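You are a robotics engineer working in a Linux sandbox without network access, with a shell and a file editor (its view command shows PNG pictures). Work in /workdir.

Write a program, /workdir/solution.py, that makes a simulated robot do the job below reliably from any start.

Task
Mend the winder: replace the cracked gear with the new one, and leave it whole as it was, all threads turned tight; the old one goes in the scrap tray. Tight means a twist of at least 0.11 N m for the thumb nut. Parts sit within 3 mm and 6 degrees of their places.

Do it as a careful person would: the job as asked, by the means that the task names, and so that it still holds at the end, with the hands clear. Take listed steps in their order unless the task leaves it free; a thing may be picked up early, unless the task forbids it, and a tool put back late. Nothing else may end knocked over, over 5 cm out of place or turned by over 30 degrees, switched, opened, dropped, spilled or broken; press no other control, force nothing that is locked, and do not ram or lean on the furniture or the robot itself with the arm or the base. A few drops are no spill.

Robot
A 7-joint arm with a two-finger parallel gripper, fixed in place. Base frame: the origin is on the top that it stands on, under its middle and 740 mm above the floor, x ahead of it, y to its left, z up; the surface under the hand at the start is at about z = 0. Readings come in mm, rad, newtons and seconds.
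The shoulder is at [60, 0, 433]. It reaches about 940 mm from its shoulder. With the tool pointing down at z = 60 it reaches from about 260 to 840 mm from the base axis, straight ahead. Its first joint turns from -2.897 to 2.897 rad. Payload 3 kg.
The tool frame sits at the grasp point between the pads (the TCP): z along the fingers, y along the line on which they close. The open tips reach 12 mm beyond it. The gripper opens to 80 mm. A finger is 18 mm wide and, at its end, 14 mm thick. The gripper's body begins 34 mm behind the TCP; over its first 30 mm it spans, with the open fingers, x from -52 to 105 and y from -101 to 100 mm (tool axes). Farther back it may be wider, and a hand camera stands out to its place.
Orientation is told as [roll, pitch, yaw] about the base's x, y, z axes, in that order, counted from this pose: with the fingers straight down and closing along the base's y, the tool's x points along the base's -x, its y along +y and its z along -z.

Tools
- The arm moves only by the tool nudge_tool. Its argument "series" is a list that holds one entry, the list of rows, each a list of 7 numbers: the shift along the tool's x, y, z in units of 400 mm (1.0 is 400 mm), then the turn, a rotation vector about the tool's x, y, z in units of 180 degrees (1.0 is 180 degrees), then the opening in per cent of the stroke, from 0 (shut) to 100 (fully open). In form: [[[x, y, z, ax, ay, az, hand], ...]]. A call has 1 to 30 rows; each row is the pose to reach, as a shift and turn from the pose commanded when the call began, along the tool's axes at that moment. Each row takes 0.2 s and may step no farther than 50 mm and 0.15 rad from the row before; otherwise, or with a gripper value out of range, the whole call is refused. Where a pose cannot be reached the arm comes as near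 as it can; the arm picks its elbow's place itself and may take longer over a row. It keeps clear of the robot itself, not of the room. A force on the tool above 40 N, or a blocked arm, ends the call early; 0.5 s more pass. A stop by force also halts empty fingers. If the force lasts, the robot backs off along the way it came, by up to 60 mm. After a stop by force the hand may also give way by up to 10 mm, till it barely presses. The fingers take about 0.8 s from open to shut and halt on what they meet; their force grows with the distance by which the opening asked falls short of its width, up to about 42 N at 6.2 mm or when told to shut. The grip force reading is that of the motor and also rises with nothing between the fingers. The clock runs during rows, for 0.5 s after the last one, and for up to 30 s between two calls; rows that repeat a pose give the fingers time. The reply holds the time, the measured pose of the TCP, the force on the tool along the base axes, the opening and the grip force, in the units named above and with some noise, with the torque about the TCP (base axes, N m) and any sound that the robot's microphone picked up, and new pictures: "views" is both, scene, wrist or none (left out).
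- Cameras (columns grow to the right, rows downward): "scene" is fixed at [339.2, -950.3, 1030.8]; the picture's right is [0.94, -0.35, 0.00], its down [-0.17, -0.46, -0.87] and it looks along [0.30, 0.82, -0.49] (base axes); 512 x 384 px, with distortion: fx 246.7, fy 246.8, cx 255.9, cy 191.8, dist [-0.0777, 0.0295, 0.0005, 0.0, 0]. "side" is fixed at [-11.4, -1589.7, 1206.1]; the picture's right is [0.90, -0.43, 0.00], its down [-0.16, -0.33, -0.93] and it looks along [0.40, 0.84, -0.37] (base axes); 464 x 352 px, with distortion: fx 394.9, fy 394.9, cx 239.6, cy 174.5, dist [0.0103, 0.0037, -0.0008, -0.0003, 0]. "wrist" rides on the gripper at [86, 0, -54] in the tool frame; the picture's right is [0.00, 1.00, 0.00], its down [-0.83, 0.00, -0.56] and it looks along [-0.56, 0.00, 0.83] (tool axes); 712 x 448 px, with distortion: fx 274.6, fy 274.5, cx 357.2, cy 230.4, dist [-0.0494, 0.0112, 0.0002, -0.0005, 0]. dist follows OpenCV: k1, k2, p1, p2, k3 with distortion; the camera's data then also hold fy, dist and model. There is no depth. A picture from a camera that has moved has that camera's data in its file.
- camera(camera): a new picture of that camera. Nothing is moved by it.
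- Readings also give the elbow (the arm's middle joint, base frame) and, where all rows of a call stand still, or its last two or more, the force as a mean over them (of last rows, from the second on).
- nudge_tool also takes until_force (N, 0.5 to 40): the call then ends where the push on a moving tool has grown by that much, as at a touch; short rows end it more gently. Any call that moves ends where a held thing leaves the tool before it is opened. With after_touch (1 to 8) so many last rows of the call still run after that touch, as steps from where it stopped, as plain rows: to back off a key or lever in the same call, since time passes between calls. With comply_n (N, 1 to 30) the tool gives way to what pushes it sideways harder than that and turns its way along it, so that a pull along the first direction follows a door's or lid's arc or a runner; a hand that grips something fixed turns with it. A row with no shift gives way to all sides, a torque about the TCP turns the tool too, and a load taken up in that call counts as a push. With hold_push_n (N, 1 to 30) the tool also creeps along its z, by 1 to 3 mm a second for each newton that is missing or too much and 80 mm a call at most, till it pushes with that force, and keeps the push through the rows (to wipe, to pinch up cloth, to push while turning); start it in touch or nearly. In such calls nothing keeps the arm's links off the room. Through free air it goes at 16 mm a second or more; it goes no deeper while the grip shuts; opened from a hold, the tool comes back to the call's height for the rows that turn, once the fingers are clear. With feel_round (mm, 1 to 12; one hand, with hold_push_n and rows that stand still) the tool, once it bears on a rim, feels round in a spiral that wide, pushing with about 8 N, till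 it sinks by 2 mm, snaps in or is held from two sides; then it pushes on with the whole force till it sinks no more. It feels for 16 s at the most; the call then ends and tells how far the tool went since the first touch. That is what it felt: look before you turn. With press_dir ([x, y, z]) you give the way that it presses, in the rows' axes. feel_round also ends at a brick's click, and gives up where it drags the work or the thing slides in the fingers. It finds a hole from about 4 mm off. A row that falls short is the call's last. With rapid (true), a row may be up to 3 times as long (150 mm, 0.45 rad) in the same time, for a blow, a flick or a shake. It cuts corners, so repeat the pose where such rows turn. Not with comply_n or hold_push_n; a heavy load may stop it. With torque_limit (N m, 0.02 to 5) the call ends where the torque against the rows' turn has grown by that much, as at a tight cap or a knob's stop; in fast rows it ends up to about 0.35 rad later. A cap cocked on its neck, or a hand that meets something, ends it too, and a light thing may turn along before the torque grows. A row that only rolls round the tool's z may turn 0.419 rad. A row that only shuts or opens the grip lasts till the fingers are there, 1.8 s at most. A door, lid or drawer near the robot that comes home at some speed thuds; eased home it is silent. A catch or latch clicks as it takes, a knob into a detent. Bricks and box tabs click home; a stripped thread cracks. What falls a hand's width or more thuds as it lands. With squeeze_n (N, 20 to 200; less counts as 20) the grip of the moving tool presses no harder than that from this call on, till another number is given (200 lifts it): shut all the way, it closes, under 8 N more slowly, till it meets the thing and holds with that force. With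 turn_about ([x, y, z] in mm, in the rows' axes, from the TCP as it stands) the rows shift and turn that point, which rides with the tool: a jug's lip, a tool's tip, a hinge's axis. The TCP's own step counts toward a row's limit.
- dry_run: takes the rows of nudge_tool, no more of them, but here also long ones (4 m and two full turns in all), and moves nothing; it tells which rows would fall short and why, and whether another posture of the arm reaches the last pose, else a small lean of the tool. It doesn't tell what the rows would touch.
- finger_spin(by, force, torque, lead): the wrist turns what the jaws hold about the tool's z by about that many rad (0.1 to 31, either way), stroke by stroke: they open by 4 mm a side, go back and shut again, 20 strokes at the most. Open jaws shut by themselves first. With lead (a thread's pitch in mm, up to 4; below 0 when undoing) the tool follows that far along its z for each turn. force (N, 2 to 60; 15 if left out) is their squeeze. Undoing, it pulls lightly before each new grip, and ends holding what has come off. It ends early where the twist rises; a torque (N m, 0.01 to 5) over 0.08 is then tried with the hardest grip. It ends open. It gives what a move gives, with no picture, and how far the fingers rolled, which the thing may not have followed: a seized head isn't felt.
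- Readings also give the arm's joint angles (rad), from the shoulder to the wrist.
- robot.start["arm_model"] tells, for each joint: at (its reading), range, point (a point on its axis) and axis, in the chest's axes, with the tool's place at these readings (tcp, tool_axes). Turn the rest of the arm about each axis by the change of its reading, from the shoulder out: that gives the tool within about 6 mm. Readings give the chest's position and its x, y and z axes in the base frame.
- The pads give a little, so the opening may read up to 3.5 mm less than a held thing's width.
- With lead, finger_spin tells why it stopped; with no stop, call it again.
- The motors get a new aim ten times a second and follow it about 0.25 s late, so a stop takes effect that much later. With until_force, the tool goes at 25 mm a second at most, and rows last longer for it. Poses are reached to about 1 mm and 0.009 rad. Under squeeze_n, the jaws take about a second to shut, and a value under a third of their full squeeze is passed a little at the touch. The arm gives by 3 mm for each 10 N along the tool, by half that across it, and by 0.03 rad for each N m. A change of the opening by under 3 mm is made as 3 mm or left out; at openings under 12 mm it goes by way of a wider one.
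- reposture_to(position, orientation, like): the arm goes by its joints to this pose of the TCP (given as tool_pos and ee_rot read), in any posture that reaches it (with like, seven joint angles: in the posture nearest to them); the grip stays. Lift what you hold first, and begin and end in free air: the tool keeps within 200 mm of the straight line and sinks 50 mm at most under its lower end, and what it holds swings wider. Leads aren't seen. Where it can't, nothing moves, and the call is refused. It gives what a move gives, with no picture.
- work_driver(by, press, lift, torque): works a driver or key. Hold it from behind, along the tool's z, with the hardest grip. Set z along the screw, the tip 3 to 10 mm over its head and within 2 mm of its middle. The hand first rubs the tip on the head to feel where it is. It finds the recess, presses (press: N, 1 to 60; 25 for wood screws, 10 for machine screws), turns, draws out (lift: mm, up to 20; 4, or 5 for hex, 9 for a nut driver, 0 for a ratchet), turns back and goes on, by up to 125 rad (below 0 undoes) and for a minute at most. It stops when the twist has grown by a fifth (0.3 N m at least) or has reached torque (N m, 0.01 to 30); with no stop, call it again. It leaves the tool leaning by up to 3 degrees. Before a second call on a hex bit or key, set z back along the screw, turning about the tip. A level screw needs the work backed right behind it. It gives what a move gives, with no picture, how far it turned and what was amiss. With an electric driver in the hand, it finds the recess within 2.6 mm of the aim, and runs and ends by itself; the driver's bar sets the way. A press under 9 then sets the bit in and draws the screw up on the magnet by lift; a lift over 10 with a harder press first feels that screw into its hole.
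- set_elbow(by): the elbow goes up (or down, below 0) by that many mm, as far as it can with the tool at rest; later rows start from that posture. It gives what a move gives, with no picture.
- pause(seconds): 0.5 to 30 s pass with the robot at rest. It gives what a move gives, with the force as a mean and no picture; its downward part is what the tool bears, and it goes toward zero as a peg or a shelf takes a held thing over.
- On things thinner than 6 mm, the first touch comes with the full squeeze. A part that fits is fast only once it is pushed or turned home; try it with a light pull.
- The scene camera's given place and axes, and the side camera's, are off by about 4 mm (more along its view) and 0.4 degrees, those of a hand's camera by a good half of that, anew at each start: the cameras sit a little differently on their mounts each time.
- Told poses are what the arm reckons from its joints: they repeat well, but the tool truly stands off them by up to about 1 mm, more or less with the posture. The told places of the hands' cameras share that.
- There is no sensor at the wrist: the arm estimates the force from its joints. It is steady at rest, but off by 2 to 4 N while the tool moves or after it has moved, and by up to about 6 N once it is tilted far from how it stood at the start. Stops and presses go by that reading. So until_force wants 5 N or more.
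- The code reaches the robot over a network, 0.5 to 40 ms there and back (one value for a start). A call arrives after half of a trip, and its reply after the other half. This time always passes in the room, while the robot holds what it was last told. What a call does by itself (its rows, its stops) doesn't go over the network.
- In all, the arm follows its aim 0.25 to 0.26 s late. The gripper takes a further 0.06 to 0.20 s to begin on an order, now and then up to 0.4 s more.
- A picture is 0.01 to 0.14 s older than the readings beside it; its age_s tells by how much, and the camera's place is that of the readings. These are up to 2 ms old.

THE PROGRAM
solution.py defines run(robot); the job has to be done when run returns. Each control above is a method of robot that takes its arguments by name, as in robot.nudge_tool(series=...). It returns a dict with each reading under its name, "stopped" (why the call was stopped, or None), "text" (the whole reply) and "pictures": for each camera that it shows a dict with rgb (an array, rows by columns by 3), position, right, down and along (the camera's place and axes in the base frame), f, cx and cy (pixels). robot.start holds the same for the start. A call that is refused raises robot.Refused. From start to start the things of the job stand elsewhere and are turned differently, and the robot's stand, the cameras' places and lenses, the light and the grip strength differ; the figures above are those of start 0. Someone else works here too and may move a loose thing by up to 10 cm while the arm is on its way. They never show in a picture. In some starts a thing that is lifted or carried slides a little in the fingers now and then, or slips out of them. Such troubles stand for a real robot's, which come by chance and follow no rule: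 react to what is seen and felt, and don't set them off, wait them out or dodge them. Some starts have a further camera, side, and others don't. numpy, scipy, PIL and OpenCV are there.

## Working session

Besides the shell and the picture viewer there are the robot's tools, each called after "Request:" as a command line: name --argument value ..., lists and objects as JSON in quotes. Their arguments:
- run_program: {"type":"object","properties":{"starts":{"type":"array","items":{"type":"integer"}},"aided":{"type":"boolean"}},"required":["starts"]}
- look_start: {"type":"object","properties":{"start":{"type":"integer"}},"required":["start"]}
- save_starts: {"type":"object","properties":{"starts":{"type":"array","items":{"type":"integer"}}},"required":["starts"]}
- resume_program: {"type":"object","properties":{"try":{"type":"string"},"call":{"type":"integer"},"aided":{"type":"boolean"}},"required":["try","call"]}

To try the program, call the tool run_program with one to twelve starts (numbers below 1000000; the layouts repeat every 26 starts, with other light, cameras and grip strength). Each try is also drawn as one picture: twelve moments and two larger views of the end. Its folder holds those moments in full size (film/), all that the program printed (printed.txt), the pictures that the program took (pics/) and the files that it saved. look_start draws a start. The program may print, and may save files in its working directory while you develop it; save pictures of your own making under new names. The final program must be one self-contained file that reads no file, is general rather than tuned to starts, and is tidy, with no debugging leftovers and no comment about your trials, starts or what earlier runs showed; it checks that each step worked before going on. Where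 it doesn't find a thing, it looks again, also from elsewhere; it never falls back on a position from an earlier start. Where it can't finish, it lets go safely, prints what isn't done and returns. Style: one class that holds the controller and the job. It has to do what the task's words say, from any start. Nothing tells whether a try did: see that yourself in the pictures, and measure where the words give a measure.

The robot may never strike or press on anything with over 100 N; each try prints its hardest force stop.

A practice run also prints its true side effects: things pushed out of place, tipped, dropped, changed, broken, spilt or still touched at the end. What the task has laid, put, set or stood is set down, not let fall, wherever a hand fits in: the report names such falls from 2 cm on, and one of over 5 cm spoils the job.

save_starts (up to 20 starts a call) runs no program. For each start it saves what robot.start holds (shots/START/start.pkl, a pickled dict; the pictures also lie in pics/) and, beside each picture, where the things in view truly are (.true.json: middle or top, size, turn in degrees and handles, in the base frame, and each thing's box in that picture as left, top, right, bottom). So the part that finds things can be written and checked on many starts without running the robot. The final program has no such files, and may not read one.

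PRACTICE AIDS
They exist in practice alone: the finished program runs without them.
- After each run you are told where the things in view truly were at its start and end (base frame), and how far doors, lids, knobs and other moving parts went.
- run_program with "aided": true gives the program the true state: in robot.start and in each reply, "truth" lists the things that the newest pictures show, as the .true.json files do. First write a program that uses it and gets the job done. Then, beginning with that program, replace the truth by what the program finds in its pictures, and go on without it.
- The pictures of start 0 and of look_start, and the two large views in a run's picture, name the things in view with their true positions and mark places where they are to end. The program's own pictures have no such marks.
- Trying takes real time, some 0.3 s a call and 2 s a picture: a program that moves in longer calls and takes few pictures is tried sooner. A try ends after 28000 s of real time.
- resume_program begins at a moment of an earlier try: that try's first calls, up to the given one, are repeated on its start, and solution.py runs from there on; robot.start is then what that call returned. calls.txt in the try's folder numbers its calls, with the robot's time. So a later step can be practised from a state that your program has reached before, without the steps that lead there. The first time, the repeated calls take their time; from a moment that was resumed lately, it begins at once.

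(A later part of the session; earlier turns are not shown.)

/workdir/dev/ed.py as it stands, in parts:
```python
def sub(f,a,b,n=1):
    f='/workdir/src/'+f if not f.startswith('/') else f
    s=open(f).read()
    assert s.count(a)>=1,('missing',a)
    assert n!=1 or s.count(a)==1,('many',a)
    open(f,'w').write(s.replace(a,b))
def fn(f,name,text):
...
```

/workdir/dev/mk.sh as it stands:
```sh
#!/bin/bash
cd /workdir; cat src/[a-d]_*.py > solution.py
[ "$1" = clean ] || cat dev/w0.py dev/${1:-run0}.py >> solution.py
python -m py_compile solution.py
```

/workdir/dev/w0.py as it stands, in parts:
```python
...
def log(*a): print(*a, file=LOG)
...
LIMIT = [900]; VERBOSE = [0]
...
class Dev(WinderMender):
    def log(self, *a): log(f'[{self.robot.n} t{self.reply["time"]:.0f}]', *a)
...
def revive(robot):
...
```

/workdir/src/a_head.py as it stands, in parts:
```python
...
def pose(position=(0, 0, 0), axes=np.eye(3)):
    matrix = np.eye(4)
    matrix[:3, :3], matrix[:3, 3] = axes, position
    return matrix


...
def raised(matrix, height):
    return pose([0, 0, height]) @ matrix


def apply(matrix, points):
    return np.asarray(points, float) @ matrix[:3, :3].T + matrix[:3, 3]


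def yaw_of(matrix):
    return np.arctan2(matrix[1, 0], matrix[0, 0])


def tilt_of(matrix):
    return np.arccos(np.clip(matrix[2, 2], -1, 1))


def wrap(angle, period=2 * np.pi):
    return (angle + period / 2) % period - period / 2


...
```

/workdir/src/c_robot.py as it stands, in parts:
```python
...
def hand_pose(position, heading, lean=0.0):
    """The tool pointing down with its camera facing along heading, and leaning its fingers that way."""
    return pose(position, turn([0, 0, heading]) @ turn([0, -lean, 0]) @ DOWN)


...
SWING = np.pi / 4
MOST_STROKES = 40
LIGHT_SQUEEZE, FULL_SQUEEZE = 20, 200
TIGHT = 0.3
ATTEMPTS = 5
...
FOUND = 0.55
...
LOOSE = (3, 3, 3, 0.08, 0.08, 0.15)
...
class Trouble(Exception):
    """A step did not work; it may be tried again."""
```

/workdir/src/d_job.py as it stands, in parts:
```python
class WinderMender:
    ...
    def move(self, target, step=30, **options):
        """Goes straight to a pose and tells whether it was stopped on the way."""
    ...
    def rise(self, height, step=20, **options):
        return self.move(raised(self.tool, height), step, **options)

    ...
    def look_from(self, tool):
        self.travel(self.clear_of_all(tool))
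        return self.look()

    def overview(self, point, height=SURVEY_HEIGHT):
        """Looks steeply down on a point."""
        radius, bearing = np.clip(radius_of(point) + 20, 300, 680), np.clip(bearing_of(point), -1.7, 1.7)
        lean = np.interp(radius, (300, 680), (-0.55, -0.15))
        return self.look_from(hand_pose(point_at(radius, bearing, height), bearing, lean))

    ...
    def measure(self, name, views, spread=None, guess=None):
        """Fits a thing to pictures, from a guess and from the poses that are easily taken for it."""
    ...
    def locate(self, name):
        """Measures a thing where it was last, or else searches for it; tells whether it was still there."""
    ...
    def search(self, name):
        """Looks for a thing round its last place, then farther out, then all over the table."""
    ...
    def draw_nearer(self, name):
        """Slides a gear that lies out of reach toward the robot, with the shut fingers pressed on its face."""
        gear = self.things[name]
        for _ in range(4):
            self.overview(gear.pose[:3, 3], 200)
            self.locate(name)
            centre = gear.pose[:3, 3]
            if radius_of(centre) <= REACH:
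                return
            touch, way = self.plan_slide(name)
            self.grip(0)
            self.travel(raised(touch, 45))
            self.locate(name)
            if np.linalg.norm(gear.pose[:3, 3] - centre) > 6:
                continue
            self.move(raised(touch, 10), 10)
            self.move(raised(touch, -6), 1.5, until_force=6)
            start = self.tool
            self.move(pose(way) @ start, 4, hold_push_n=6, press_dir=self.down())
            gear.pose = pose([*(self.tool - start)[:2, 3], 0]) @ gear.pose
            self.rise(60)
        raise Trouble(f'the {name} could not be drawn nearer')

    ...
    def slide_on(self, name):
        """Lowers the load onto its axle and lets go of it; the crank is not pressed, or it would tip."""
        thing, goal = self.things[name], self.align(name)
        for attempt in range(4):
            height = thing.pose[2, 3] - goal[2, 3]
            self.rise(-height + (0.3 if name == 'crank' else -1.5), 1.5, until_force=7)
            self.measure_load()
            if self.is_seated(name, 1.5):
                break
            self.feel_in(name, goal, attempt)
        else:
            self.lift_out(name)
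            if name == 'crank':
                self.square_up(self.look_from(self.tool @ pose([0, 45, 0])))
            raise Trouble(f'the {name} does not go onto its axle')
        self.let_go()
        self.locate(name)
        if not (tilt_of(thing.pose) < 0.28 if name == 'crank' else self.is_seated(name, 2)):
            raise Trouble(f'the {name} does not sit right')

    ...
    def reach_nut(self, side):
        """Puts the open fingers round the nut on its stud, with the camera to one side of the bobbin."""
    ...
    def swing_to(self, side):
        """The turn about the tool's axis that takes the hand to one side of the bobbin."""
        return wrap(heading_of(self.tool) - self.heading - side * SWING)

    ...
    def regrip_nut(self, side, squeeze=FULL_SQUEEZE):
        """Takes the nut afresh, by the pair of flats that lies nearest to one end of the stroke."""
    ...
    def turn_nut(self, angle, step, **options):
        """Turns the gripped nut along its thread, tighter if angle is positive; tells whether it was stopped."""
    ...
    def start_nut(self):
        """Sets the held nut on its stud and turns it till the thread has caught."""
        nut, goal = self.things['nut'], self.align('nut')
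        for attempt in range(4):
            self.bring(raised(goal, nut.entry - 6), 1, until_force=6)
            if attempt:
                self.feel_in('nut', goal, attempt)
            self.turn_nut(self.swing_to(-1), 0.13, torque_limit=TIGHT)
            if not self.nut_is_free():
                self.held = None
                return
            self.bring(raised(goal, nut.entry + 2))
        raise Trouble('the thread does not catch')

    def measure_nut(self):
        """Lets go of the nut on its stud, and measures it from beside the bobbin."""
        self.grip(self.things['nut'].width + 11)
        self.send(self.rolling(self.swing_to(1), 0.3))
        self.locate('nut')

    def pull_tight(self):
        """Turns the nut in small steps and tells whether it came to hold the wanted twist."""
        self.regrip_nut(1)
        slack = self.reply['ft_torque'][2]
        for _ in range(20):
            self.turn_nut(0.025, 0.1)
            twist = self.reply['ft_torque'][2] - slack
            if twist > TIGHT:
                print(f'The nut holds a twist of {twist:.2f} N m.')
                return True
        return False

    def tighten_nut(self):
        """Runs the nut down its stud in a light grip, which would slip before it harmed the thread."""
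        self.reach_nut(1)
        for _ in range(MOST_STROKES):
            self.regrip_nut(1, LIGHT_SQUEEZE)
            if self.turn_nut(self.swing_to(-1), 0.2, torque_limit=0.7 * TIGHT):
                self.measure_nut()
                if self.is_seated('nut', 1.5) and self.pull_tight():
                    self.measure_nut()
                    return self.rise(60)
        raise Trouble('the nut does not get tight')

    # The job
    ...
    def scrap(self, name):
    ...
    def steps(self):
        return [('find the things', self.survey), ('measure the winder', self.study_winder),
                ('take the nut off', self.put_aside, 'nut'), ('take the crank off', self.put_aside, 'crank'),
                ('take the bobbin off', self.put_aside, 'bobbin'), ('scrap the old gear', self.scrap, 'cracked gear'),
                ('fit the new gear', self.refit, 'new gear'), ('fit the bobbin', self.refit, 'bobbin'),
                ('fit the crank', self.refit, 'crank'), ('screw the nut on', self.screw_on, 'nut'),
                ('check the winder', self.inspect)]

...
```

View /workdir/runs/048_start218/film.png

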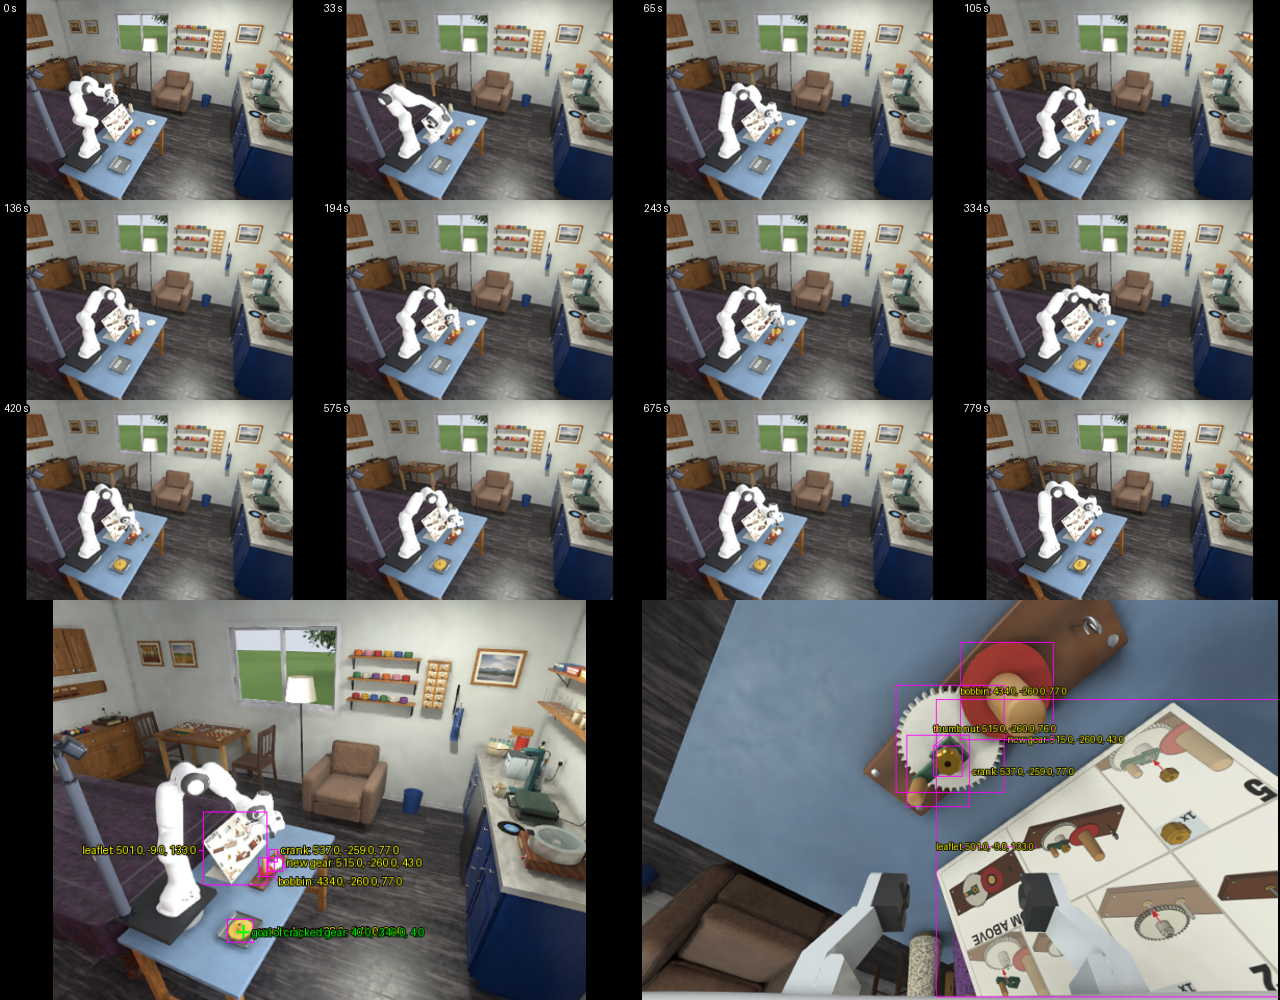

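```bash
cd /workdir; cat > dev/st.py <<'E'
import glob,re,sys,os
for d in sorted(glob.glob('/workdir/runs/[0-9]*'))[-int(sys.argv[1]):]:
    try: L=open(d+'/log.txt').read()
    except: continue
    if '=== step 8' not in L: continue
    a,b=L.split('=== step 8 done')[:2]
    cr=re.findall(r'measure crank.*?\((.*?) y(\S+) t(\S+)\)',a)
    t=b.split('=== step 9')[0]
    stops=t.count('torque grew')
    nz=re.findall(r'measure nut.*?\(.*?,.*?,(.*?) y(\S+) t',t)
    e=re.findall(r'measure crank.*?\(.*?,.*?,(.*?) y(\S+) t(\S+)\)',b)
    g=re.findall(r'measure new gear.*?\(.*?,.*?,(.*?) y(\S+) t(\S+)\)',b)
    T=re.findall(r' T (\S+) grip',t)
    print(os.path.basename(d),'droop',cr[-1][2] if cr else None,'stops',stops,'nutz',[z for z,y in nz[-4:]],'yaw',nz[-1][1] if nz else '', 'crank end',e[0] if e else None,'gear',g[0][0] if g else None,'T',' '.join(T[-6:]))
E
python dev/st.py 45
```

```text
037_start56 droop 11.5 stops 5 nutz ['71.5', '71.3', '67.5', '67.5'] yaw 112.2 crank end ('56.3', '44.3', '3.8') gear 21.0 T 0.34 0.3 0.39 0.33 0.23 0.52
037_start59 droop 11.9 stops 2 nutz ['72.5', '71.9', '66.9', '66.9'] yaw 65.7 crank end ('56.6', '-0.0', '4.0') gear 21.4 T 0.05 0.37
037_start60 droop 11.0 stops 6 nutz ['68.2', '68.0', '67.3', '67.3'] yaw -67.9 crank end ('56.2', '-135.2', '4.1') gear 20.6 T 0.08 0.13 0.11 0.09 0.34 0.56
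037_start61 droop 11.9 stops 3 nutz ['70.4', '68.9', '67.4', '67.5'] yaw 111.3 crank end ('56.3', '45.0', '3.8') gear 20.8 T -0.01 0.49
043_start130 droop 10.4 stops 5 nutz ['70.6', '69.1', '67.4', '67.5'] yaw 66.5 crank end ('56.8', '44.7', '3.8') gear 21.6 T 0.22 0.6
043_start131 droop 10.9 stops 12 nutz ['68.2', '67.6', '67.2', '67.2'] yaw 66.7 crank end ('56.1', '1.0', '3.9') gear 21.1 T 0.27 0.16 0.25 0.0 -0.16 0.34
043_start132 droop 11.9 stops 9 nutz ['68.9', '69.1', '67.2', '67.2'] yaw 66.3 crank end ('56.2', '0.1', '3.9') gear 21.0 T 0.05 0.44
043_start133 droop 11.4 stops 4 nutz ['72.1', '69.0', '67.5', '67.6'] yaw 111.7 crank end ('56.6', '44.8', '3.8') gear 21.4 T -0.1 0.35
043_start135 droop 11.5 stops 2 nutz ['73.4', '70.9', '67.6', '67.7'] yaw 22.1 crank end ('56.7', '-0.2', '3.8') gear 21.3 T -0.2 0.29
043_start136 droop 10.9 stops 2 nutz ['72.7', '69.0', '67.2', '67.2'] yaw 111.7 crank end ('55.9', '1.0', '3.7') gear 20.9 T 0.16 0.16 0.19 0.21 0.22 0.35
043_start142 droop 12.3 stops 3 nutz ['69.9', '68.7', '67.4', '67.1'] yaw 66.8 crank end ('56.5', '0.8', '4.2') gear 21.5 T 0.14 0.16 0.14 0.14 0.15 0.47
047_start113 droop 11.6 stops 4 nutz ['71.7', '68.0', '67.5', '67.6'] yaw 112.2 crank end ('56.9', '44.5', '3.7') gear 21.6 T 0.1 0.12 0.13 0.12 0.08 0.45
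047_start123 droop 11.5 stops 2 nutz ['73.0', '71.1', '67.5', '67.5'] yaw 65.5 crank end ('57.1', '-0.3', '5.4') gear 21.2 T 0.14 0.3 0.29 0.32 0.32 0.56
047_start140 droop 12.7 stops 9 nutz ['68.3', '67.9', '67.1', '67.4'] yaw 66.7 crank end ('56.7', '0.6', '3.9') gear 21.7 T -0.14 -0.1 -0.09 -0.06 -0.02 0.38
047_start211 droop 13.9 stops 9 nutz ['68.5', '68.9', '67.5', '67.2'] yaw 160.8 crank end ('57.0', '45.2', '3.9') gear 21.6 T 0.03 -0.01 0.06 0.09 0.12 0.17
047_start212 droop 11.6 stops 12 nutz ['68.9', '68.8', '67.5', '67.2'] yaw 20.5 crank end ('56.1', '45.6', '3.8') gear 21.1 T 0.12 0.27 0.32 0.31 0.31 0.47
047_start219 droop 10.7 stops 12 nutz ['68.8', '68.3', '67.8', '67.7'] yaw -70.1 crank end ('56.5', '-132.9', '3.8') gear 21.1 T 0.12 0.16 0.16 0.19 0.1 0.31
047_start224 droop 11.2 stops 4 nutz ['69.5', '68.6', '67.7', '67.8'] yaw 65.9 crank end ('56.5', '0.2', '3.7') gear 21.4 T -0.16 0.27
048_start201 droop 11.3 stops 1 nutz ['73.1', '73.0', '67.4', '67.3'] yaw 67.8 crank end ('55.7', '0.6', '3.9') gear 20.4 T 0.15 0.13 0.14 0.15 0.15 0.55
048_start204 droop 12.0 stops 3 nutz ['72.1', '70.5', '67.3', '67.2'] yaw 66.4 crank end ('57.2', '-1.0', '4.0') gear 21.8 T 0.14 0.59
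048_start218 droop 11.2 stops 11 nutz ['69.1', '68.7', '68.0', '68.0'] yaw -11.0 crank end ('57.0', '-0.2', '5.8') gear 21.4 T 0.11 0.06 0.03 0.08 0.19 0.29
048_start223 droop 14.1 stops 10 nutz ['69.2', '67.8', '67.3', '67.4'] yaw 73.4 crank end ('56.2', '1.2', '3.8') gear 21.1 T 0.1 0.14 0.17 0.17 0.13 0.34
048_start229 droop 11.7 stops 2 nutz ['73.1', '67.5', '67.5', '67.6'] yaw 65.9 crank end ('56.4', '0.8', '3.8') gear 21.3 T 0.08 0.26 0.24 0.29 0.32 0.71
048_start234 droop 11.0 stops 4 nutz ['68.6', '68.2', '67.2', '67.6'] yaw 109.5 crank end ('56.3', '45.6', '3.8') gear 21.0 T -0.16 -0.13 -0.03 -0.19 0.0 0.18
048_start245 droop 12.4 stops 2 nutz ['73.6', '69.4', '67.8', '67.8'] yaw -70.2 crank end ('56.3', '-134.5', '4.1') gear 20.9 T 0.03 0.25 0.07 0.31 0.47
048_start250 droop 12.7 stops 7 nutz ['68.6', '68.4', '68.1', '67.9'] yaw 169.8 crank end ('57.7', '-1.6', '6.4') gear 21.5 T 0.07 0.12 0.1 0.08 0.16 0.31
048_start254 droop 11.0 stops 9 nutz ['68.5', '67.6', '67.4', '67.5'] yaw 155.6 crank end ('56.4', '89.8', '3.7') gear 21.1 T -0.04 -0.11 0.13 0.07 -0.19 0.26
048_start257 droop 13.3 stops 12 nutz ['69.3', '68.3', '67.4', '67.3'] yaw 65.8 crank end ('56.6', '0.5', '3.7') gear 21.4 T 0.1 0.13 0.08 0.33 0.22 0.42
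```

```bash
cd /workdir; sed -n '/<413>/,$p' runs/048_start250/log.txt | cut -c1-200 | head -50; grep -n "limit\|TROUBLE" runs/048_start250/log.txt | grep -v torque_limit | cut -c1-330;  grep -n -B6 -A4 "TROUBLE" runs/048_start245/log.txt | cut -c1-330
```

```text
   <413> t679.5 n1 [565.0, -260.1, 84.0] yaw 27.4 gap 25.5 F [-1.4, -0.5, -0.1] T 0.01 grip 33.7 
   <414> t680.2 n1 [565.0, -260.1, 84.0] yaw 26.1 gap 25.5 F [-0.4, -0.6, -1.2] T -0.01 grip 34.2 
   <415> t681.0 n1 [565.0, -260.1, 84.0] yaw 24.5 gap 25.5 F [-0.5, 1.7, -0.7] T -0.05 grip 34.1 
   <416> t681.7 n1 [565.0, -260.1, 84.0] yaw 23.3 gap 25.5 F [-1.2, 1.0, -0.2] T 0.08 grip 33.7 
   <417> t682.4 n1 [565.0, -260.1, 84.0] yaw 21.5 gap 25.5 F [-0.7, -0.7, -0.2] T -0.04 grip 34.3 
   <418> t683.2 n1 [565.0, -260.1, 84.0] yaw 20.2 gap 25.5 F [-0.8, -0.9, 0.3] T -0.04 grip 34.0 
   <419> t683.9 n1 [565.0, -260.1, 84.0] yaw 18.9 gap 25.5 F [-1.0, 0.0, -0.1] T 0.07 grip 33.6 
   <420> t684.7 n1 [565.0, -260.1, 84.0] yaw 17.4 gap 25.5 F [-1.0, 0.0, 0.1] T 0.12 grip 34.2 
   <421> t685.4 n1 [565.0, -260.1, 84.0] yaw 16.1 gap 25.5 F [0.2, -0.6, 0.6] T 0.1 grip 34.3 
   <422> t686.1 n1 [565.0, -260.1, 84.0] yaw 14.4 gap 25.5 F [0.4, -1.7, 0.1] T 0.08 grip 33.7 
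   <423> t686.9 n1 [565.0, -260.1, 84.0] yaw 13.1 gap 25.5 F [1.1, 0.9, 1.0] T 0.16 grip 34.3 
   <424> t687.6 n1 [565.0, -260.1, 84.0] yaw 11.8 gap 25.5 F [1.9, 1.8, -0.4] T 0.31 grip 34.1 
[427 t690]   measure nut v427 0.92 (566.2,-260.3,67.9 y169.8 t0.4) moved [-0.07  0.29 -0.13] 
[428 t692] === step 9 done
   cpu 19.9 mount [0.26 0.82 0.37]
[431 t698]   travel [361.13  -1.48 260.    -0.     0.49   0.  ] q [-1.07  0.02 -0.41  2.5   0.01  1.11 -0.01]
[433 t699]   measure cracked gear v433 0.92 (91.5,-338.8,4.2 y-67.1 t0.1) moved [1.05 0.74 0.73] 
[436 t705]   travel [551.52  -0.49 170.    -0.     0.    -0.31] q [-0.54  0.46  0.04  2.21 -0.04  0.47  0.33]
[439 t709]   travel [551.52  -0.49 170.    -0.     0.     1.29] q [-0.86  0.49  0.35  2.19 -0.34  0.51 -1.04]
[440 t710]   measure new gear v437 0.91 (566.1,-261.2,21.5 y88.6 t0.3) moved [ 0.17 -0.49  0.35] 
[440 t710]   measure bobbin v437 0.96 (484.9,-260.0,21.1 y-0.6 t0.2) moved [-0.44  0.69 -0.25] 
[440 t710]   measure crank v437 0.88 (565.6,-261.0,57.7 y-1.6 t6.4) moved [-0.65 -0.24 -0.57] 
[440 t710] TROUBLE the crank is not in its place
[443 t717]   travel [361.13  -1.48 260.    -0.     0.49   0.  ] q [-1.27  0.02 -0.22  2.49  0.01  1.11 -0.01]
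[445 t718]   measure cracked gear v445 0.92 (91.6,-338.8,4.7 y-67.1 t0.1) moved [0.07 0.03 0.54] 
[448 t725]   travel [551.52  -0.49 170.    -0.     0.    -0.31] q [-0.72  0.47  0.21  2.2  -0.2   0.49  0.45]
[452 t731]   travel [551.52  -0.49 170.    -0.     0.     1.29] q [-0.89  0.49  0.37  2.2  -0.37  0.51 -1.03]
[453 t732]   measure new gear v449 0.91 (566.3,-261.2,21.0 y88.6 t0.3) moved [ 0.19 -0.02 -0.54] 
[453 t732]   measure bobbin v449 0.95 (484.9,-260.0,20.9 y-0.6 t0.2) moved [-0.04  0.01 -0.24] 
[453 t732]   measure crank v449 0.87 (565.8,-261.0,57.2 y-1.6 t6.5) moved [ 0.25 -0.03 -0.5 ] 
[453 t732] TROUBLE the crank is not in its place
[456 t738]   travel [361.13  -1.48 260.    -0.     0.49   0.  ] q [-1.29  0.02 -0.19  2.5   0.    1.11 -0.01]
[458 t739]   measure cracked gear v458 0.92 (91.6,-338.8,5.0 y-67.1 t0.1) moved [ 0.03 -0.    0.22] 
[461 t746]   travel [551.52  -0.49 170.    -0.     0.    -0.31] q [-0.74  0.47  0.23  2.2  -0.22  0.48  0.46]
[465 t752]   travel [551.52  -0.49 170.    -0.     0.     1.29] q [-0.92  0.5   0.39  2.19 -0.39  0.51 -1.02]
[466 t752]   measure new gear v462 0.92 (565.9,-261.2,21.6 y88.6 t0.3) moved [-0.36 -0.04  0.66] 
[466 t752]   measure bobbin v462 0.94 (484.8,-260.0,21.3 y-0.6 t0.2) moved [-0.06 -0.02  0.42] 
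[466 t752]   measure crank v462 0.87 (565.3,-261.1,58.0 y-1.5 t6.5) moved [-0.51 -0.07  0.81] 
[466 t752] TROUBLE the crank is not in its place
[469 t760]   travel [361.13  -1.48 260.    -0.     0.49   0.  ] q [-1.32  0.02 -0.16  2.5   0.01  1.11 -0.01]
[471 t761]   measure cracked gear v471 0.92 (91.6,-338.4,5.2 y-67.1 t0.1) moved [0.04 0.33 0.23] 
[474 t768]   travel [551.52  -0.49 170.    -0.     0.    -0.31] q [-0.76  0.47  0.24  2.2  -0.24  0.49  0.48]
[478 t774]   travel [551.52  -0.49 170.    -0.     0.     1.29] q [-0.94  0.51  0.42  2.19 -0.41  0.52 -1.  ]
[479 t774]   measure new gear v475 0.91 (566.1,-261.1,21.5 y88.6 t0.2) moved [ 0.23  0.12 -0.13] 
[479 t774]   measure bobbin v475 0.96 (484.9,-260.0,21.2 y-0.6 t0.2) moved [ 0.15  0.06 -0.07] 
[479 t774]   measure crank v475 0.86 (565.6,-260.9,57.8 y-1.5 t6.5) moved [ 0.24  0.13 -0.16] 
[479 t774] TROUBLE the crank is not in its place
[482 t781]   travel [361.13  -1.48 260.    -0.     0.49   0.  ] q [-1.35  0.02 -0.12  2.49  0.    1.11 -0.  ]
[484 t782]   measure cracked gear v484 0.91 (91.5,-338.6,5.4 y-67.1 t0.1) moved [-0.13 -0.13  0.21] 
[487 t788]   travel [551.52  -0.49 170.    -0.     0.    -0.31] q [-0.77  0.47  0.26  2.2  -0.25  0.5   0.48]
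81:   [198] nudge_tool {'until_force': 6} STOP tool_pos: [784.5, -283.8, 26.0] | force: [-0.1, 0.0, -1.4] | stopped in row 8: the force on the tool passed its limit at 40 N (the readings are from after the stop); the commanded pose is now the measured one
208:[440 t710] TROUBLE the crank is not in its place
216:[453 t732] TROUBLE the crank is not in its place
224:[466 t752] TROUBLE the crank is not in its place
232:[479 t774] TROUBLE the crank is not in its place
240:[492 t794] TROUBLE the crank is not in its place
135-   <349> t619.4 n1 [300.3, 102.7, 85.4] yaw 85.4 gap 25.5 F [0.8, 0.4, 0.1] T 0.47 grip 24.9 
136-[352 t622]   measure nut v352 0.92 (299.7,102.6,67.8 y-70.2 t0.1) moved [-0.03 -0.07 -0.02] 
137-[353 t624] === step 9 done
138-   cpu 2.0 mount [0.41 0.73 2.2 ]
139-   [354] nudge_tool {}  tool_pos: [306.8, 107.1, 152.6] | force: [-0.3, -0.5, -0.8] | out of reach, approached as far as the arm can: row 1 (row 1: the arm would meet the robot's body; short by 21.0 mm and 0.035 rad)
140-[354 t625]   travel [680.     0.76 260.    -0.     0.15   0.  ] q [-0.26  0.1   0.39  3.02 -0.95  0.05 -0.48]
141:[354 t625] TROUBLE the arm did not get through
142-[357 t629]   travel [450.     0.41 150.    -0.     0.     0.  ] q [-0.08  0.37  0.4   2.52 -0.49  0.3   0.35]
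143-[360 t633]   travel [680.     0.76 260.    -0.     0.15   0.  ] q [ 0.4   0.73  0.46  1.49 -0.33  1.15  0.19]
144-[362 t635]   measure cracked gear v362 0.89 (579.0,495.6,4.0 y-112.1 t0.2) moved [ 0.53  0.08 -0.37] 
145-[364 t639]   travel [306.06   0.43 170.    -0.     0.    -0.45] q [ 0.06  0.01  0.36  3.   -0.07  0.14  0.5 ]
```

```bash
cd /workdir; cat dev/x1.py dev/x2.py dev/ed.py; ls dev; sed -n 70,95p runs/048_start250/log.txt | cut -c1-260; grep -n "crack" runs/*/log.txt | grep -v "cracked gear" | head
```

```text
def run(robot):
    LIMIT[0] = 2500
    m = force_state(robot, '037_start59/state8.pkl', 283)
    m.things['nut'].pose = pose((603.2, -310.8, 102.8)); m.lost = 'nut'
    m.save = lambda k: None
    m.tighten_nut = lambda: None
    m.attempt(m.screw_on, 'nut')
    m.log('LEFT')


ATTEMPTS = 14
class Dropper(Dev):
    drops = {}
    def align(self, name):
        self.arm = True
        try: return super().align(name)
        finally: self.arm = False
    arm = False
    def travel0(self, t): super().travel(t)
    def travel(self, target):
        name = self.held
        if self.arm and name and self.drops.get(name):
            kind = self.drops[name].pop(0)
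            path = paced(self.route(target), 18)
            d = np.array([np.linalg.norm(from_polar(p)[:2, 3] - target[:2, 3]) for p in path])
            want = self.rng.uniform(8, 90) if name != 'bobbin' else 130; k = int(np.argmax(d < want))
            if kind:
                t = to_polar(self.tool); t[3:5] = 0, -kind; t[5] = self.rng.uniform(-1, 1); t[0] = np.clip(t[0], 380, 520); t = from_polar(t)
                t = raised(t, max(lack_of_height(self.relief(), t, self.underside()), 0))
                self.travel0(t); path = [to_polar(t)] * (k + 2)
            else:
                self.follow([from_polar(p) for p in path[:max(k - 2, 1)]])
            self.held = None; self.opening = self.things[name].width + 16
            self.follow([from_polar(p) for p in path[max(k - 2, 1):k + 1]] or [self.tool]); self.send([self.row()] * 3)
            self.things[name].pose = self.tool @ self.in_hand; self.lost = name
            self.log('DROP', name, kind, show(self.things[name].pose), 'd', round(want), [x for x in self.reply['text'].split('\n') if 'thud' in x])
            raise Trouble('dropped')
        super().travel(target)
def run(robot):
    LIMIT[0] = 2500
    m, first = revive(robot); m.__class__ = Dropper
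    m.rng = np.random.default_rng(int(os.getcwd().split('start')[-1]))
    m.drops = {'nut': [0, 0, 1.0, 0, -0.9, 0]}
    steps = m.steps()[first:]
    m.tighten_nut = lambda: None
    m.save = lambda k: None
    m.attempt(*steps[0][1:])
    m.log('LEFT', m.drops)
def sub(f,a,b,n=1):
    f='/workdir/src/'+f if not f.startswith('/') else f
    s=open(f).read()
    assert s.count(a)>=1,('missing',a)
    assert n!=1 or s.count(a)==1,('many',a)
    open(f,'w').write(s.replace(a,b))
def fn(f,name,text):
    "replace a def (method or function) by text"
    import re
    f='/workdir/src/'+f; s=open(f).read()
    m=re.search(r'^( *)def '+name+r'\(',s,re.M); ind=m.group(1)
    e=re.search(r'^'+(r' {0,%d}'%len(ind))+r'[^ \n]',s[m.end():].split('\n',1)[1],re.M)
    end=len(s) if e is None else m.end()+len(s[m.end():].split('\n',1)[0])+1+e.start()
    old=s[m.start():end]; gap=old[len(old.rstrip('\n')):]
    open(f,'w').write(s[:m.start()]+(text.strip('\n')+gap if text.strip() else '')+s[end:])
P.json
a.png
b.png
base.py
col.py
conv.py
crop.py
det.py
ed.py
exp.py
geo.py
geofit.py
groups.pkl
last.sh
lay.py
lib.py
maps.py
mk.sh
pk.py
redo.py
run0.py
shapes.py
sm.py
st.py
summ.py
t.py
t2.py
vis.py
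w0.png
w0.py
w1.png
w2.png
wrap.py
x1.py
x2.py
[180 t303]   measure cracked gear v180 0.85 (93.5,-338.3,34.9 y-67.3 t0.1) moved [ 0.47  0.13 -0.2 ] 
[180 t303]   measure tray v180 0.75 (90.3,-339.8,-1.7 y-1.0 t0.4) moved [-2.39 -0.64 -0.17] 
   [183] nudge_tool {'until_force': 6} STOP tool_pos: [90.1, -339.6, 32.5] | force: [0.9, -0.3, -0.4] | stopped in row 7: the force on the tool changed by as much as was asked; the commanded pose now lies on the row's line, as far along as the tool got
[183 t308]   let go cracked gear (90.0,-339.8,4.2 y-67.3 t0.2) [0.9, -0.3, -0.4] [0.14, -0.06, 0.16] [-1.316, 0.623, -0.098, 2.557, 0.248, 0.274, -0.218]
[186 t312]   measure cracked gear v186 0.84 (90.5,-339.5,3.5 y-67.2 t0.2) moved [0.12 0.25 1.  ] 
[186 t312] === step 5 done
   cpu 2.7 mount [0.26 0.82 0.37]
[189 t318]   travel [680.    -0.37 200.    -0.     0.15   0.  ] q [-0.48  0.77  0.14  1.51 -0.11  1.02  0.06]
[191 t320]   measure new gear v191 0.82 (827.3,-295.7,-0.2 y-5.6 t0.1) moved [-2.24 -1.6  -0.2 ] 
[195 t325]   travel [778.55  -0.37  70.41   0.1   -0.17   0.51] q [-0.56  1.23  0.26  1.13 -0.21  0.63 -0.46]
[196 t326]   measure new gear v196 0.86 (828.1,-294.6,0.5 y-5.5 t0.4) moved [0.76 1.07 0.66] 
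   [198] nudge_tool {'until_force': 6} STOP tool_pos: [784.5, -283.8, 26.0] | force: [-0.1, 0.0, -1.4] | stopped in row 8: the force on the tool passed its limit at 40 N (the readings are from after the stop); the commanded pose is now the measured one
[202 t338]   travel [680.    -0.38 200.    -0.     0.15   0.  ] q [-0.49  0.77  0.14  1.51 -0.12  1.03  0.06]
[204 t340]   measure new gear v204 0.81 (756.2,-275.1,0.3 y-5.6 t0.4) moved [-1.63  0.51 -0.15] 
[205 t340]   grasp new gear [748.65  -0.38  28.13   0.3    0.01  -1.55] hold (0.0,0.0,27.8 y-105.0 t17.2)
[208 t346]   travel [749.46  -0.4   88.31   0.3    0.02  -1.53] q [-0.47  1.17  0.01  1.1   0.37  0.93  1.24]
[209 t346]   measure new gear v209 0.95 (756.1,-274.5,-0.1 y-5.6 t0.6) moved [-0.04  0.64 -0.46] 
[211 t351]   measure new gear v211 0.84 (755.9,-274.7,0.3 y-5.6 t0.5) moved [-0.22 -0.29  0.43] 
[213 t354]   measure new gear v213 0.83 (756.6,-275.1,0.3 y-6.0 t0.4) moved [ 0.69 -0.31 -0.02] 
[217 t360]   travel [569.5   -0.48 110.42  -0.02   0.3    0.05] q [-0.57  0.73  0.1   1.84 -0.11  0.88  0.02]
[218 t361]   measure new gear v218 0.88 (565.8,-261.6,82.9 y89.3 t0.2) moved [-0.24 -1.25  0.19] 
   [221] nudge_tool {'until_force': 7} STOP tool_pos: [565.9, -260.2, 48.8] | force: [-0.7, 0.0, 2.2] | stopped in row 20: the force on the tool changed by as much as was asked; the commanded pose now lies on the row's line, as far along as the tool got
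[222 t372]   measure new gear v222 0.89 (565.9,-261.0,21.4 y88.1 t0.4) moved [ 0.27  0.36 -0.14] 
[222 t372]   let go new gear (565.9,-261.0,21.4 y88.1 t0.4) [-0.6, -0.1, 2.0] [0.09, -0.23, 0.21] [-0.571, 0.871, 0.099, 1.792, -0.145, 0.782, 0.04]
[225 t377]   measure new gear v225 0.96 (565.7,-260.9,21.2 y88.1 t0.0) moved [-0.25  0.09 -0.26] 
[225 t377] === step 6 done
```

```bash
cd /workdir; cat > dev/x1.py <<'E'

def run(robot):
    LIMIT[0] = 2500
    m, first = revive(robot)
    m.save = lambda k: None
    m.reach_nut(1)
    VERBOSE[0] = 1
    for k in range(7):
        m.regrip_nut(1)
        over = 0
        for i in range(45):
            m.turn_nut(0.025, 0.1)
            if 'sound' in m.reply['text'] or 'crack' in m.reply['text']: m.log(m.reply['text'])
            over = over + 1 if m.reply['ft_torque'][2] > 0.4 else 0
            if over >= 6: break
        m.measure_nut()
        if over >= 6 and k: break
    m.rise(60)
    m.log('LEFT')
E
bash dev/mk.sh x1
```

```text
(no output)
```

Request:
resume_program --try "048_start218" --call 400

```text
start 218: the program ran to its end; ended at 863 s after 232 calls; force stops 0; side effects: none; picture: runs/049_start218/film.png
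truly, at the start (base frame, mm): new gear middle [776.0, -344.0, 22.0], turned -44.0 degrees; bobbin middle [434.0, -260.0, 77.0], turned 0.0 degrees; crank middle [537.0, -260.0, 78.0], turned 0.0 degrees; thumb nut middle [515.0, -260.0, 76.0], turned 0.0 degrees; cracked gear middle [515.0, -260.0, 43.0], turned 0.0 degrees; scrap tray top [40.0, -340.0, 4.0], turned 0.0 degrees; leaflet middle [501.0, -9.0, 133.0], turned 1.0 degrees; weaving cone middle [810.0, 90.0, 75.0], turned 0.0 degrees
truly, at the end (base frame, mm): new gear middle [515.0, -260.0, 43.0], turned -90.0 degrees; bobbin middle [434.0, -260.0, 77.0], turned -2.0 degrees; crank middle [536.0, -259.0, 78.0], turned 0.0 degrees; thumb nut middle [515.0, -260.0, 76.0], turned 66.0 degrees; cracked gear middle [38.0, -340.0, 26.0], turned -67.0 degrees; scrap tray top [40.0, -340.0, 4.0], turned 0.0 degrees; leaflet middle [501.0, -9.0, 133.0], turned 1.0 degrees
revived /workdir/runs/048_start218/state9.pkl
```

```bash
cd /workdir; python - <<'E'
import re
out=[]
for l in open('runs/049_start218/log.txt'):
    m=re.search(r'<(\d+)>.* n(\d+) .*yaw (\S+) gap (\S+) .* T (\S+) grip',l)
    if m: out.append(f'{m.group(3)}:{m.group(5)}')
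    else:
        if out: print('   ',' '.join(out)); out=[]
        print(l.rstrip()[:160])
E
```

```text
[403 t678]   travel [523.33  -0.52 115.97  -0.     0.     1.3 ] q [-0.73  0.56  0.17  2.26 -0.27  0.34 -1.11]
[404 t679]   measure nut v404 0.86 (514.2,-260.1,68.2 y-12.1 t0.3) moved [-0.08 -0.29  0.22]
[406 t682]   measure nut v406 0.90 (514.4,-259.9,67.9 y-10.6 t0.4) moved [ 0.15  0.18 -0.24]
    56.8:0.01 55.6:-0.09 54.2:-0.07 52.5:0.0 51.3:0.07 49.9:0.02 48.5:-0.04 47.1:0.03 45.7:0.0 44.0:0.02 42.9:-0.01 41.5:-0.08 39.8:-0.1 38.5:-0.1 37.0:-0.1 35.6:-0.14 34.1:-0.14 32.7:-0.16 31.3:-0.05 29.9:0.05 28.4:0.01 27.0:0.01 25.6:0.0 24.1:-0.02 22.9:0.01 21.2:0.08 20.0:0.05 18.2:0.05 17.0:0.0 15.8:0.16 14.1:0.12 12.9:0.1 11.2:0.11 10.0:0.07 8.2:0.09 7.0:0.03 5.8:0.06 4.2:0.01 2.7:0.03 1.5:0.03 -0.2:0.01 -1.7:-0.01 -3.0:0.09 -4.4:0.04 -5.8:-0.06 -7.6:-0.11 -7.6:-0.11 45.5:0.0 45.2:-0.02
[455 t721]   measure nut v455 0.88 (514.5,-259.5,67.5 y-75.8 t0.0) moved [ 0.15  0.39 -0.29]
    36.5:0.11 35.0:0.13 33.8:0.04 32.2:-0.16 30.8:-0.12 29.3:0.04 27.8:0.1 26.6:0.14 25.0:-0.08 23.5:-0.05 22.1:0.09 20.7:0.05 19.4:-0.01 17.9:-0.05 16.4:0.04 15.2:0.07 13.6:0.09 12.3:0.19 10.8:0.2 9.4:0.15 8.0:0.12 6.5:-0.02 5.2:-0.09 3.7:-0.17 2.2:-0.14 0.7:-0.2 -0.7:-0.18 -2.0:-0.1 -3.6:-0.04 -5.0:0.03 -6.2:-0.02 -7.8:0.05 -9.3:0.04 -10.7:-0.05 -12.1:-0.05 -13.5:0.11 -15.0:0.02 -16.3:0.04 -17.8:-0.01 -19.3:0.07 -20.5:0.11 -22.1:0.09 -23.5:0.08 -25.0:0.0 -26.3:-0.05 -27.9:-0.07 -27.9:-0.05 45.2:0.03 45.0:0.04
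[504 t760]   measure nut v504 0.88 (514.4,-259.9,67.4 y-140.4 t0.1) moved [-0.12 -0.44  0.15]
    17.0:0.05 15.6:0.13 14.3:0.12 13.0:0.02 11.5:-0.1 10.0:-0.1 8.7:0.05 7.2:0.13 5.9:0.11 4.2:-0.02 2.9:0.05 1.4:-0.05 -0.1:-0.13 -1.5:-0.1 -2.9:-0.13 -4.2:-0.12 -5.8:-0.11 -7.1:0.0 -8.4:0.01 -10.1:-0.11 -11.4:-0.12 -12.7:-0.07 -14.5:0.0 -15.4:0.02 -17.2:0.07 -18.5:0.05 -19.9:-0.02 -21.3:-0.01 -22.9:-0.02 -24.4:0.05 -25.7:0.05 -27.0:-0.06 -28.8:-0.04 -30.1:-0.04 -31.6:-0.08 -32.9:-0.04 -34.2:-0.05 -35.7:-0.04 -37.0:-0.04 -38.8:-0.09 -40.1:-0.15 -41.4:0.0 -42.9:0.04 -44.3:0.06 -45.6:0.16 -47.1:0.15 -47.1:0.14 45.1:-0.12 44.7:-0.11
[553 t799]   measure nut v553 0.90 (514.5,-259.6,67.1 y156.2 t0.1) moved [ 0.13  0.34 -0.18]
    43.7:0.0 42.5:0.07 41.0:0.01 39.5:0.09 38.0:0.0 36.7:0.0 35.3:-0.09 33.6:-0.09 32.6:0.0 30.7:0.15 29.3:0.13 27.9:0.18 26.6:0.13 25.2:0.06 23.8:0.0 22.3:0.01 21.0:0.1 19.4:0.13 18.0:0.16 16.5:0.1 15.1:0.17 13.8:0.12 12.2:0.26 10.9:0.19 9.5:0.19 8.0:0.13 6.6:0.05 5.1:0.05 3.7:0.04 2.3:0.02 0.9:0.01 -0.5:0.0 -2.1:-0.1 -3.4:-0.05 -4.8:0.07 -6.3:0.0 -7.7:0.11 -9.1:0.06 -10.6:0.06 -11.9:-0.03 -13.4:-0.04 -14.8:0.02 -16.1:0.11 -17.7:0.1 -19.0:0.13 -20.5:0.24 -20.5:0.14 45.3:0.04 44.8:0.05
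[602 t837]   measure nut v602 0.86 (514.1,-259.6,67.1 y92.0 t0.2) moved [-0.42 -0.02  0.21]
    24.3:-0.06 23.3:-0.04 21.9:-0.01 20.3:0.01 18.9:0.02 17.5:0.16 16.2:0.05 14.9:0.02 13.3:0.22 12.0:0.12 10.8:0.03 9.1:0.11 7.8:0.08 6.1:0.07 4.9:0.2 3.3:0.24 2.1:0.25 0.5:0.32 -0.6:0.29 -2.2:0.29 -3.1:0.42 -4.6:0.45 -5.9:0.41 -7.6:0.45 -9.1:0.42 -10.3:0.45 -11.3:0.1 45.0:-0.05 44.6:-0.03
[631 t861]   measure nut v631 0.91 (514.4,-259.8,67.0 y65.8 t0.2) moved [ 0.33 -0.18 -0.06]
    45.1:0.02
[632 t863] LEFT
```

```bash
cd /workdir; python - <<'E'
import sys; sys.path.insert(0,'dev')
from ed import *
fn('d_job.py','pull_tight','''
    def pull_tight(self):
        """Turns the hand a little farther; the twist is read only roughly, so the nut must also be seen to stay."""
        nut = self.things['nut']
        yaw = yaw_of(nut.pose)
        self.regrip_nut(1, FIRM_SQUEEZE)
        slack = self.reply['ft_torque'][2]
        self.turn_nut(0.17, 0.03)
        twist = self.reply['ft_torque'][2] - slack
        self.measure_nut()
        if twist < TIGHT or abs(wrap(yaw - yaw_of(nut.pose), 2 * np.pi / nut.symmetry)) > 0.06:
            return False
        print(f'The nut holds a twist of {twist:.2f} N m.')
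        return True
''')
fn('d_job.py','tighten_nut','''
    def tighten_nut(self):
        """Runs the nut down its stud in a light grip, which would slip before it harmed the thread."""
        self.reach_nut(1)
        for _ in range(MOST_STROKES):
            self.regrip_nut(1, LIGHT_SQUEEZE)
            if self.turn_nut(self.swing_to(-1), 0.2, torque_limit=TIGHT):
                self.measure_nut()
                if self.is_seated('nut', 1.5) and self.pull_tight():
                    return self.rise(60)
        raise Trouble('the nut does not get tight')
''')
sub('d_job.py',"self.turn_nut(self.swing_to(-1), 0.13, torque_limit=TIGHT)","self.turn_nut(self.swing_to(-1), 0.13, torque_limit=2 * TIGHT)")
sub('c_robot.py',"LIGHT_SQUEEZE, FULL_SQUEEZE = 20, 200\nTIGHT = 0.3","LIGHT_SQUEEZE, FIRM_SQUEEZE, FULL_SQUEEZE = 20, 28, 200\nTIGHT = 0.22")
sub('c_robot.py',"MOST_STROKES = 40","MOST_STROKES = 50")
sub('d_job.py',"""            self.move(raised(touch, 10), 10)
            self.move(raised(touch, -6), 1.5, until_force=6)""","""            self.move(raised(touch, 6), 8, until_force=8)
            self.move(raised(touch, -6), 0.7, until_force=6)""")
fn('d_job.py','inspect','''
    def check_tray(self, name):
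        """Scraps the old gear anew unless it is seen to lie in the tray."""
        tray, gear = self.things['tray'], self.things[name]
        if not self.held:
            self.overview(tray.pose[:3, 3], 260)
            self.locate(name)
        if self.held or np.abs((np.linalg.inv(tray.pose) @ gear.pose)[:2, 3]).max() > 25:
            self.scrap(name)

    def inspect(self):
        """Checks from two sides that every part of the winder sits in its place."""
        above = apply(self.things['plate'].pose, [-20, 0, 170])
        views = [self.look_from(hand_pose(above, self.heading + swing)) for swing in (-0.8, 0.8)]
        for name in ('new gear', 'bobbin', 'crank', 'nut'):
            result = self.measure(name, views, LOOSE)
            self.things[name].pose = result.pose
            if result.match < FOUND or not self.is_seated(name, 3, 0.13):
                raise Trouble(f'the {name} is not in its place')
''')
fn('d_job.py','is_seated','''
    def is_seated(self, name, tolerance, tilt=0.1):
        place = self.things[name].pose
        offset = place[:3, 3] - self.seats[name][:3, 3]
        return abs(offset[2]) < tolerance and np.linalg.norm(offset[:2]) < 3.5 and tilt_of(place) < tilt
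''')
sub('d_job.py',"                ('check the winder', self.inspect)]","                ('check the tray', self.check_tray, 'cracked gear'), ('check the winder', self.inspect)]")
E
bash dev/mk.sh; grep -n "=== step 8" runs/048_start{218,250,223,254,234}/log.txt runs/047_start{211,212}/log.txt
```

```text
runs/048_start218/log.txt:120:[272 t452] === step 8 done
runs/048_start250/log.txt:120:[266 t435] === step 8 done
runs/048_start223/log.txt:134:[298 t476] === step 8 done
runs/048_start254/log.txt:140:[314 t496] === step 8 done
runs/048_start234/log.txt:128:[292 t469] === step 8 done
runs/047_start211/log.txt:108:[249 t412] === step 8 done
runs/047_start212/log.txt:115:[265 t434] === step 8 done
```

Request:
resume_program --try "048_start218" --call 272

```text
start 218: the program ran to its end; ended at 750 s after 172 calls; force stops 0; side effects: none; picture: runs/050_start218/film.png
truly, at the start (base frame, mm): new gear middle [776.0, -344.0, 22.0], turned -44.0 degrees; bobbin middle [434.0, -260.0, 77.0], turned 0.0 degrees; crank middle [537.0, -260.0, 78.0], turned 0.0 degrees; thumb nut middle [515.0, -260.0, 76.0], turned 0.0 degrees; cracked gear middle [515.0, -260.0, 43.0], turned 0.0 degrees; scrap tray top [40.0, -340.0, 4.0], turned 0.0 degrees; leaflet middle [501.0, -9.0, 133.0], turned 1.0 degrees; weaving cone middle [810.0, 90.0, 75.0], turned 0.0 degrees
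truly, at the end (base frame, mm): new gear middle [515.0, -260.0, 43.0], turned -90.0 degrees; bobbin middle [434.0, -260.0, 77.0], turned -2.0 degrees; crank middle [536.0, -259.0, 78.0], turned 0.0 degrees; thumb nut middle [515.0, -260.0, 76.0], turned 65.0 degrees; cracked gear middle [38.0, -340.0, 26.0], turned -67.0 degrees; scrap tray top [40.0, -340.0, 4.0], turned 0.0 degrees; leaflet middle [501.0, -9.0, 133.0], turned 1.0 degrees
revived /workdir/runs/048_start218/state8.pkl
The nut holds a twist of 0.44 N m.
LEFT []
```

Request:
resume_program --try "048_start250" --call 266

```text
start 250: the program ran to its end; ended at 792 s after 191 calls; force stops 1, the hardest at 40 N; side effects: none; picture: runs/051_start250/film.png
truly, at the start (base frame, mm): new gear middle [827.0, -294.0, 22.0], turned -86.0 degrees; bobbin middle [484.0, -260.0, 77.0], turned 0.0 degrees; crank middle [587.0, -260.0, 78.0], turned 0.0 degrees; thumb nut middle [565.0, -260.0, 76.0], turned 0.0 degrees; cracked gear middle [565.0, -260.0, 43.0], turned 0.0 degrees; scrap tray top [90.0, -340.0, 4.0], turned 0.0 degrees; leaflet middle [510.0, 3.0, 133.0], turned 1.0 degrees; weaving cone middle [860.0, 90.0, 75.0], turned 0.0 degrees
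truly, at the end (base frame, mm): new gear middle [565.0, -259.0, 43.0], turned 2.0 degrees; bobbin middle [484.0, -260.0, 77.0], turned -1.0 degrees; crank middle [587.0, -259.0, 78.0], turned 1.0 degrees; thumb nut middle [565.0, -260.0, 76.0], turned 112.0 degrees; cracked gear middle [90.0, -338.0, 26.0], turned -67.0 degrees; scrap tray top [90.0, -340.0, 4.0], turned 0.0 degrees; leaflet middle [510.0, 3.0, 133.0], turned 1.0 degrees
revived /workdir/runs/048_start250/state8.pkl
Trouble: the nut lies differently.
Trouble: the nut lies differently.
The nut holds a twist of 0.36 N m.
LEFT []
```

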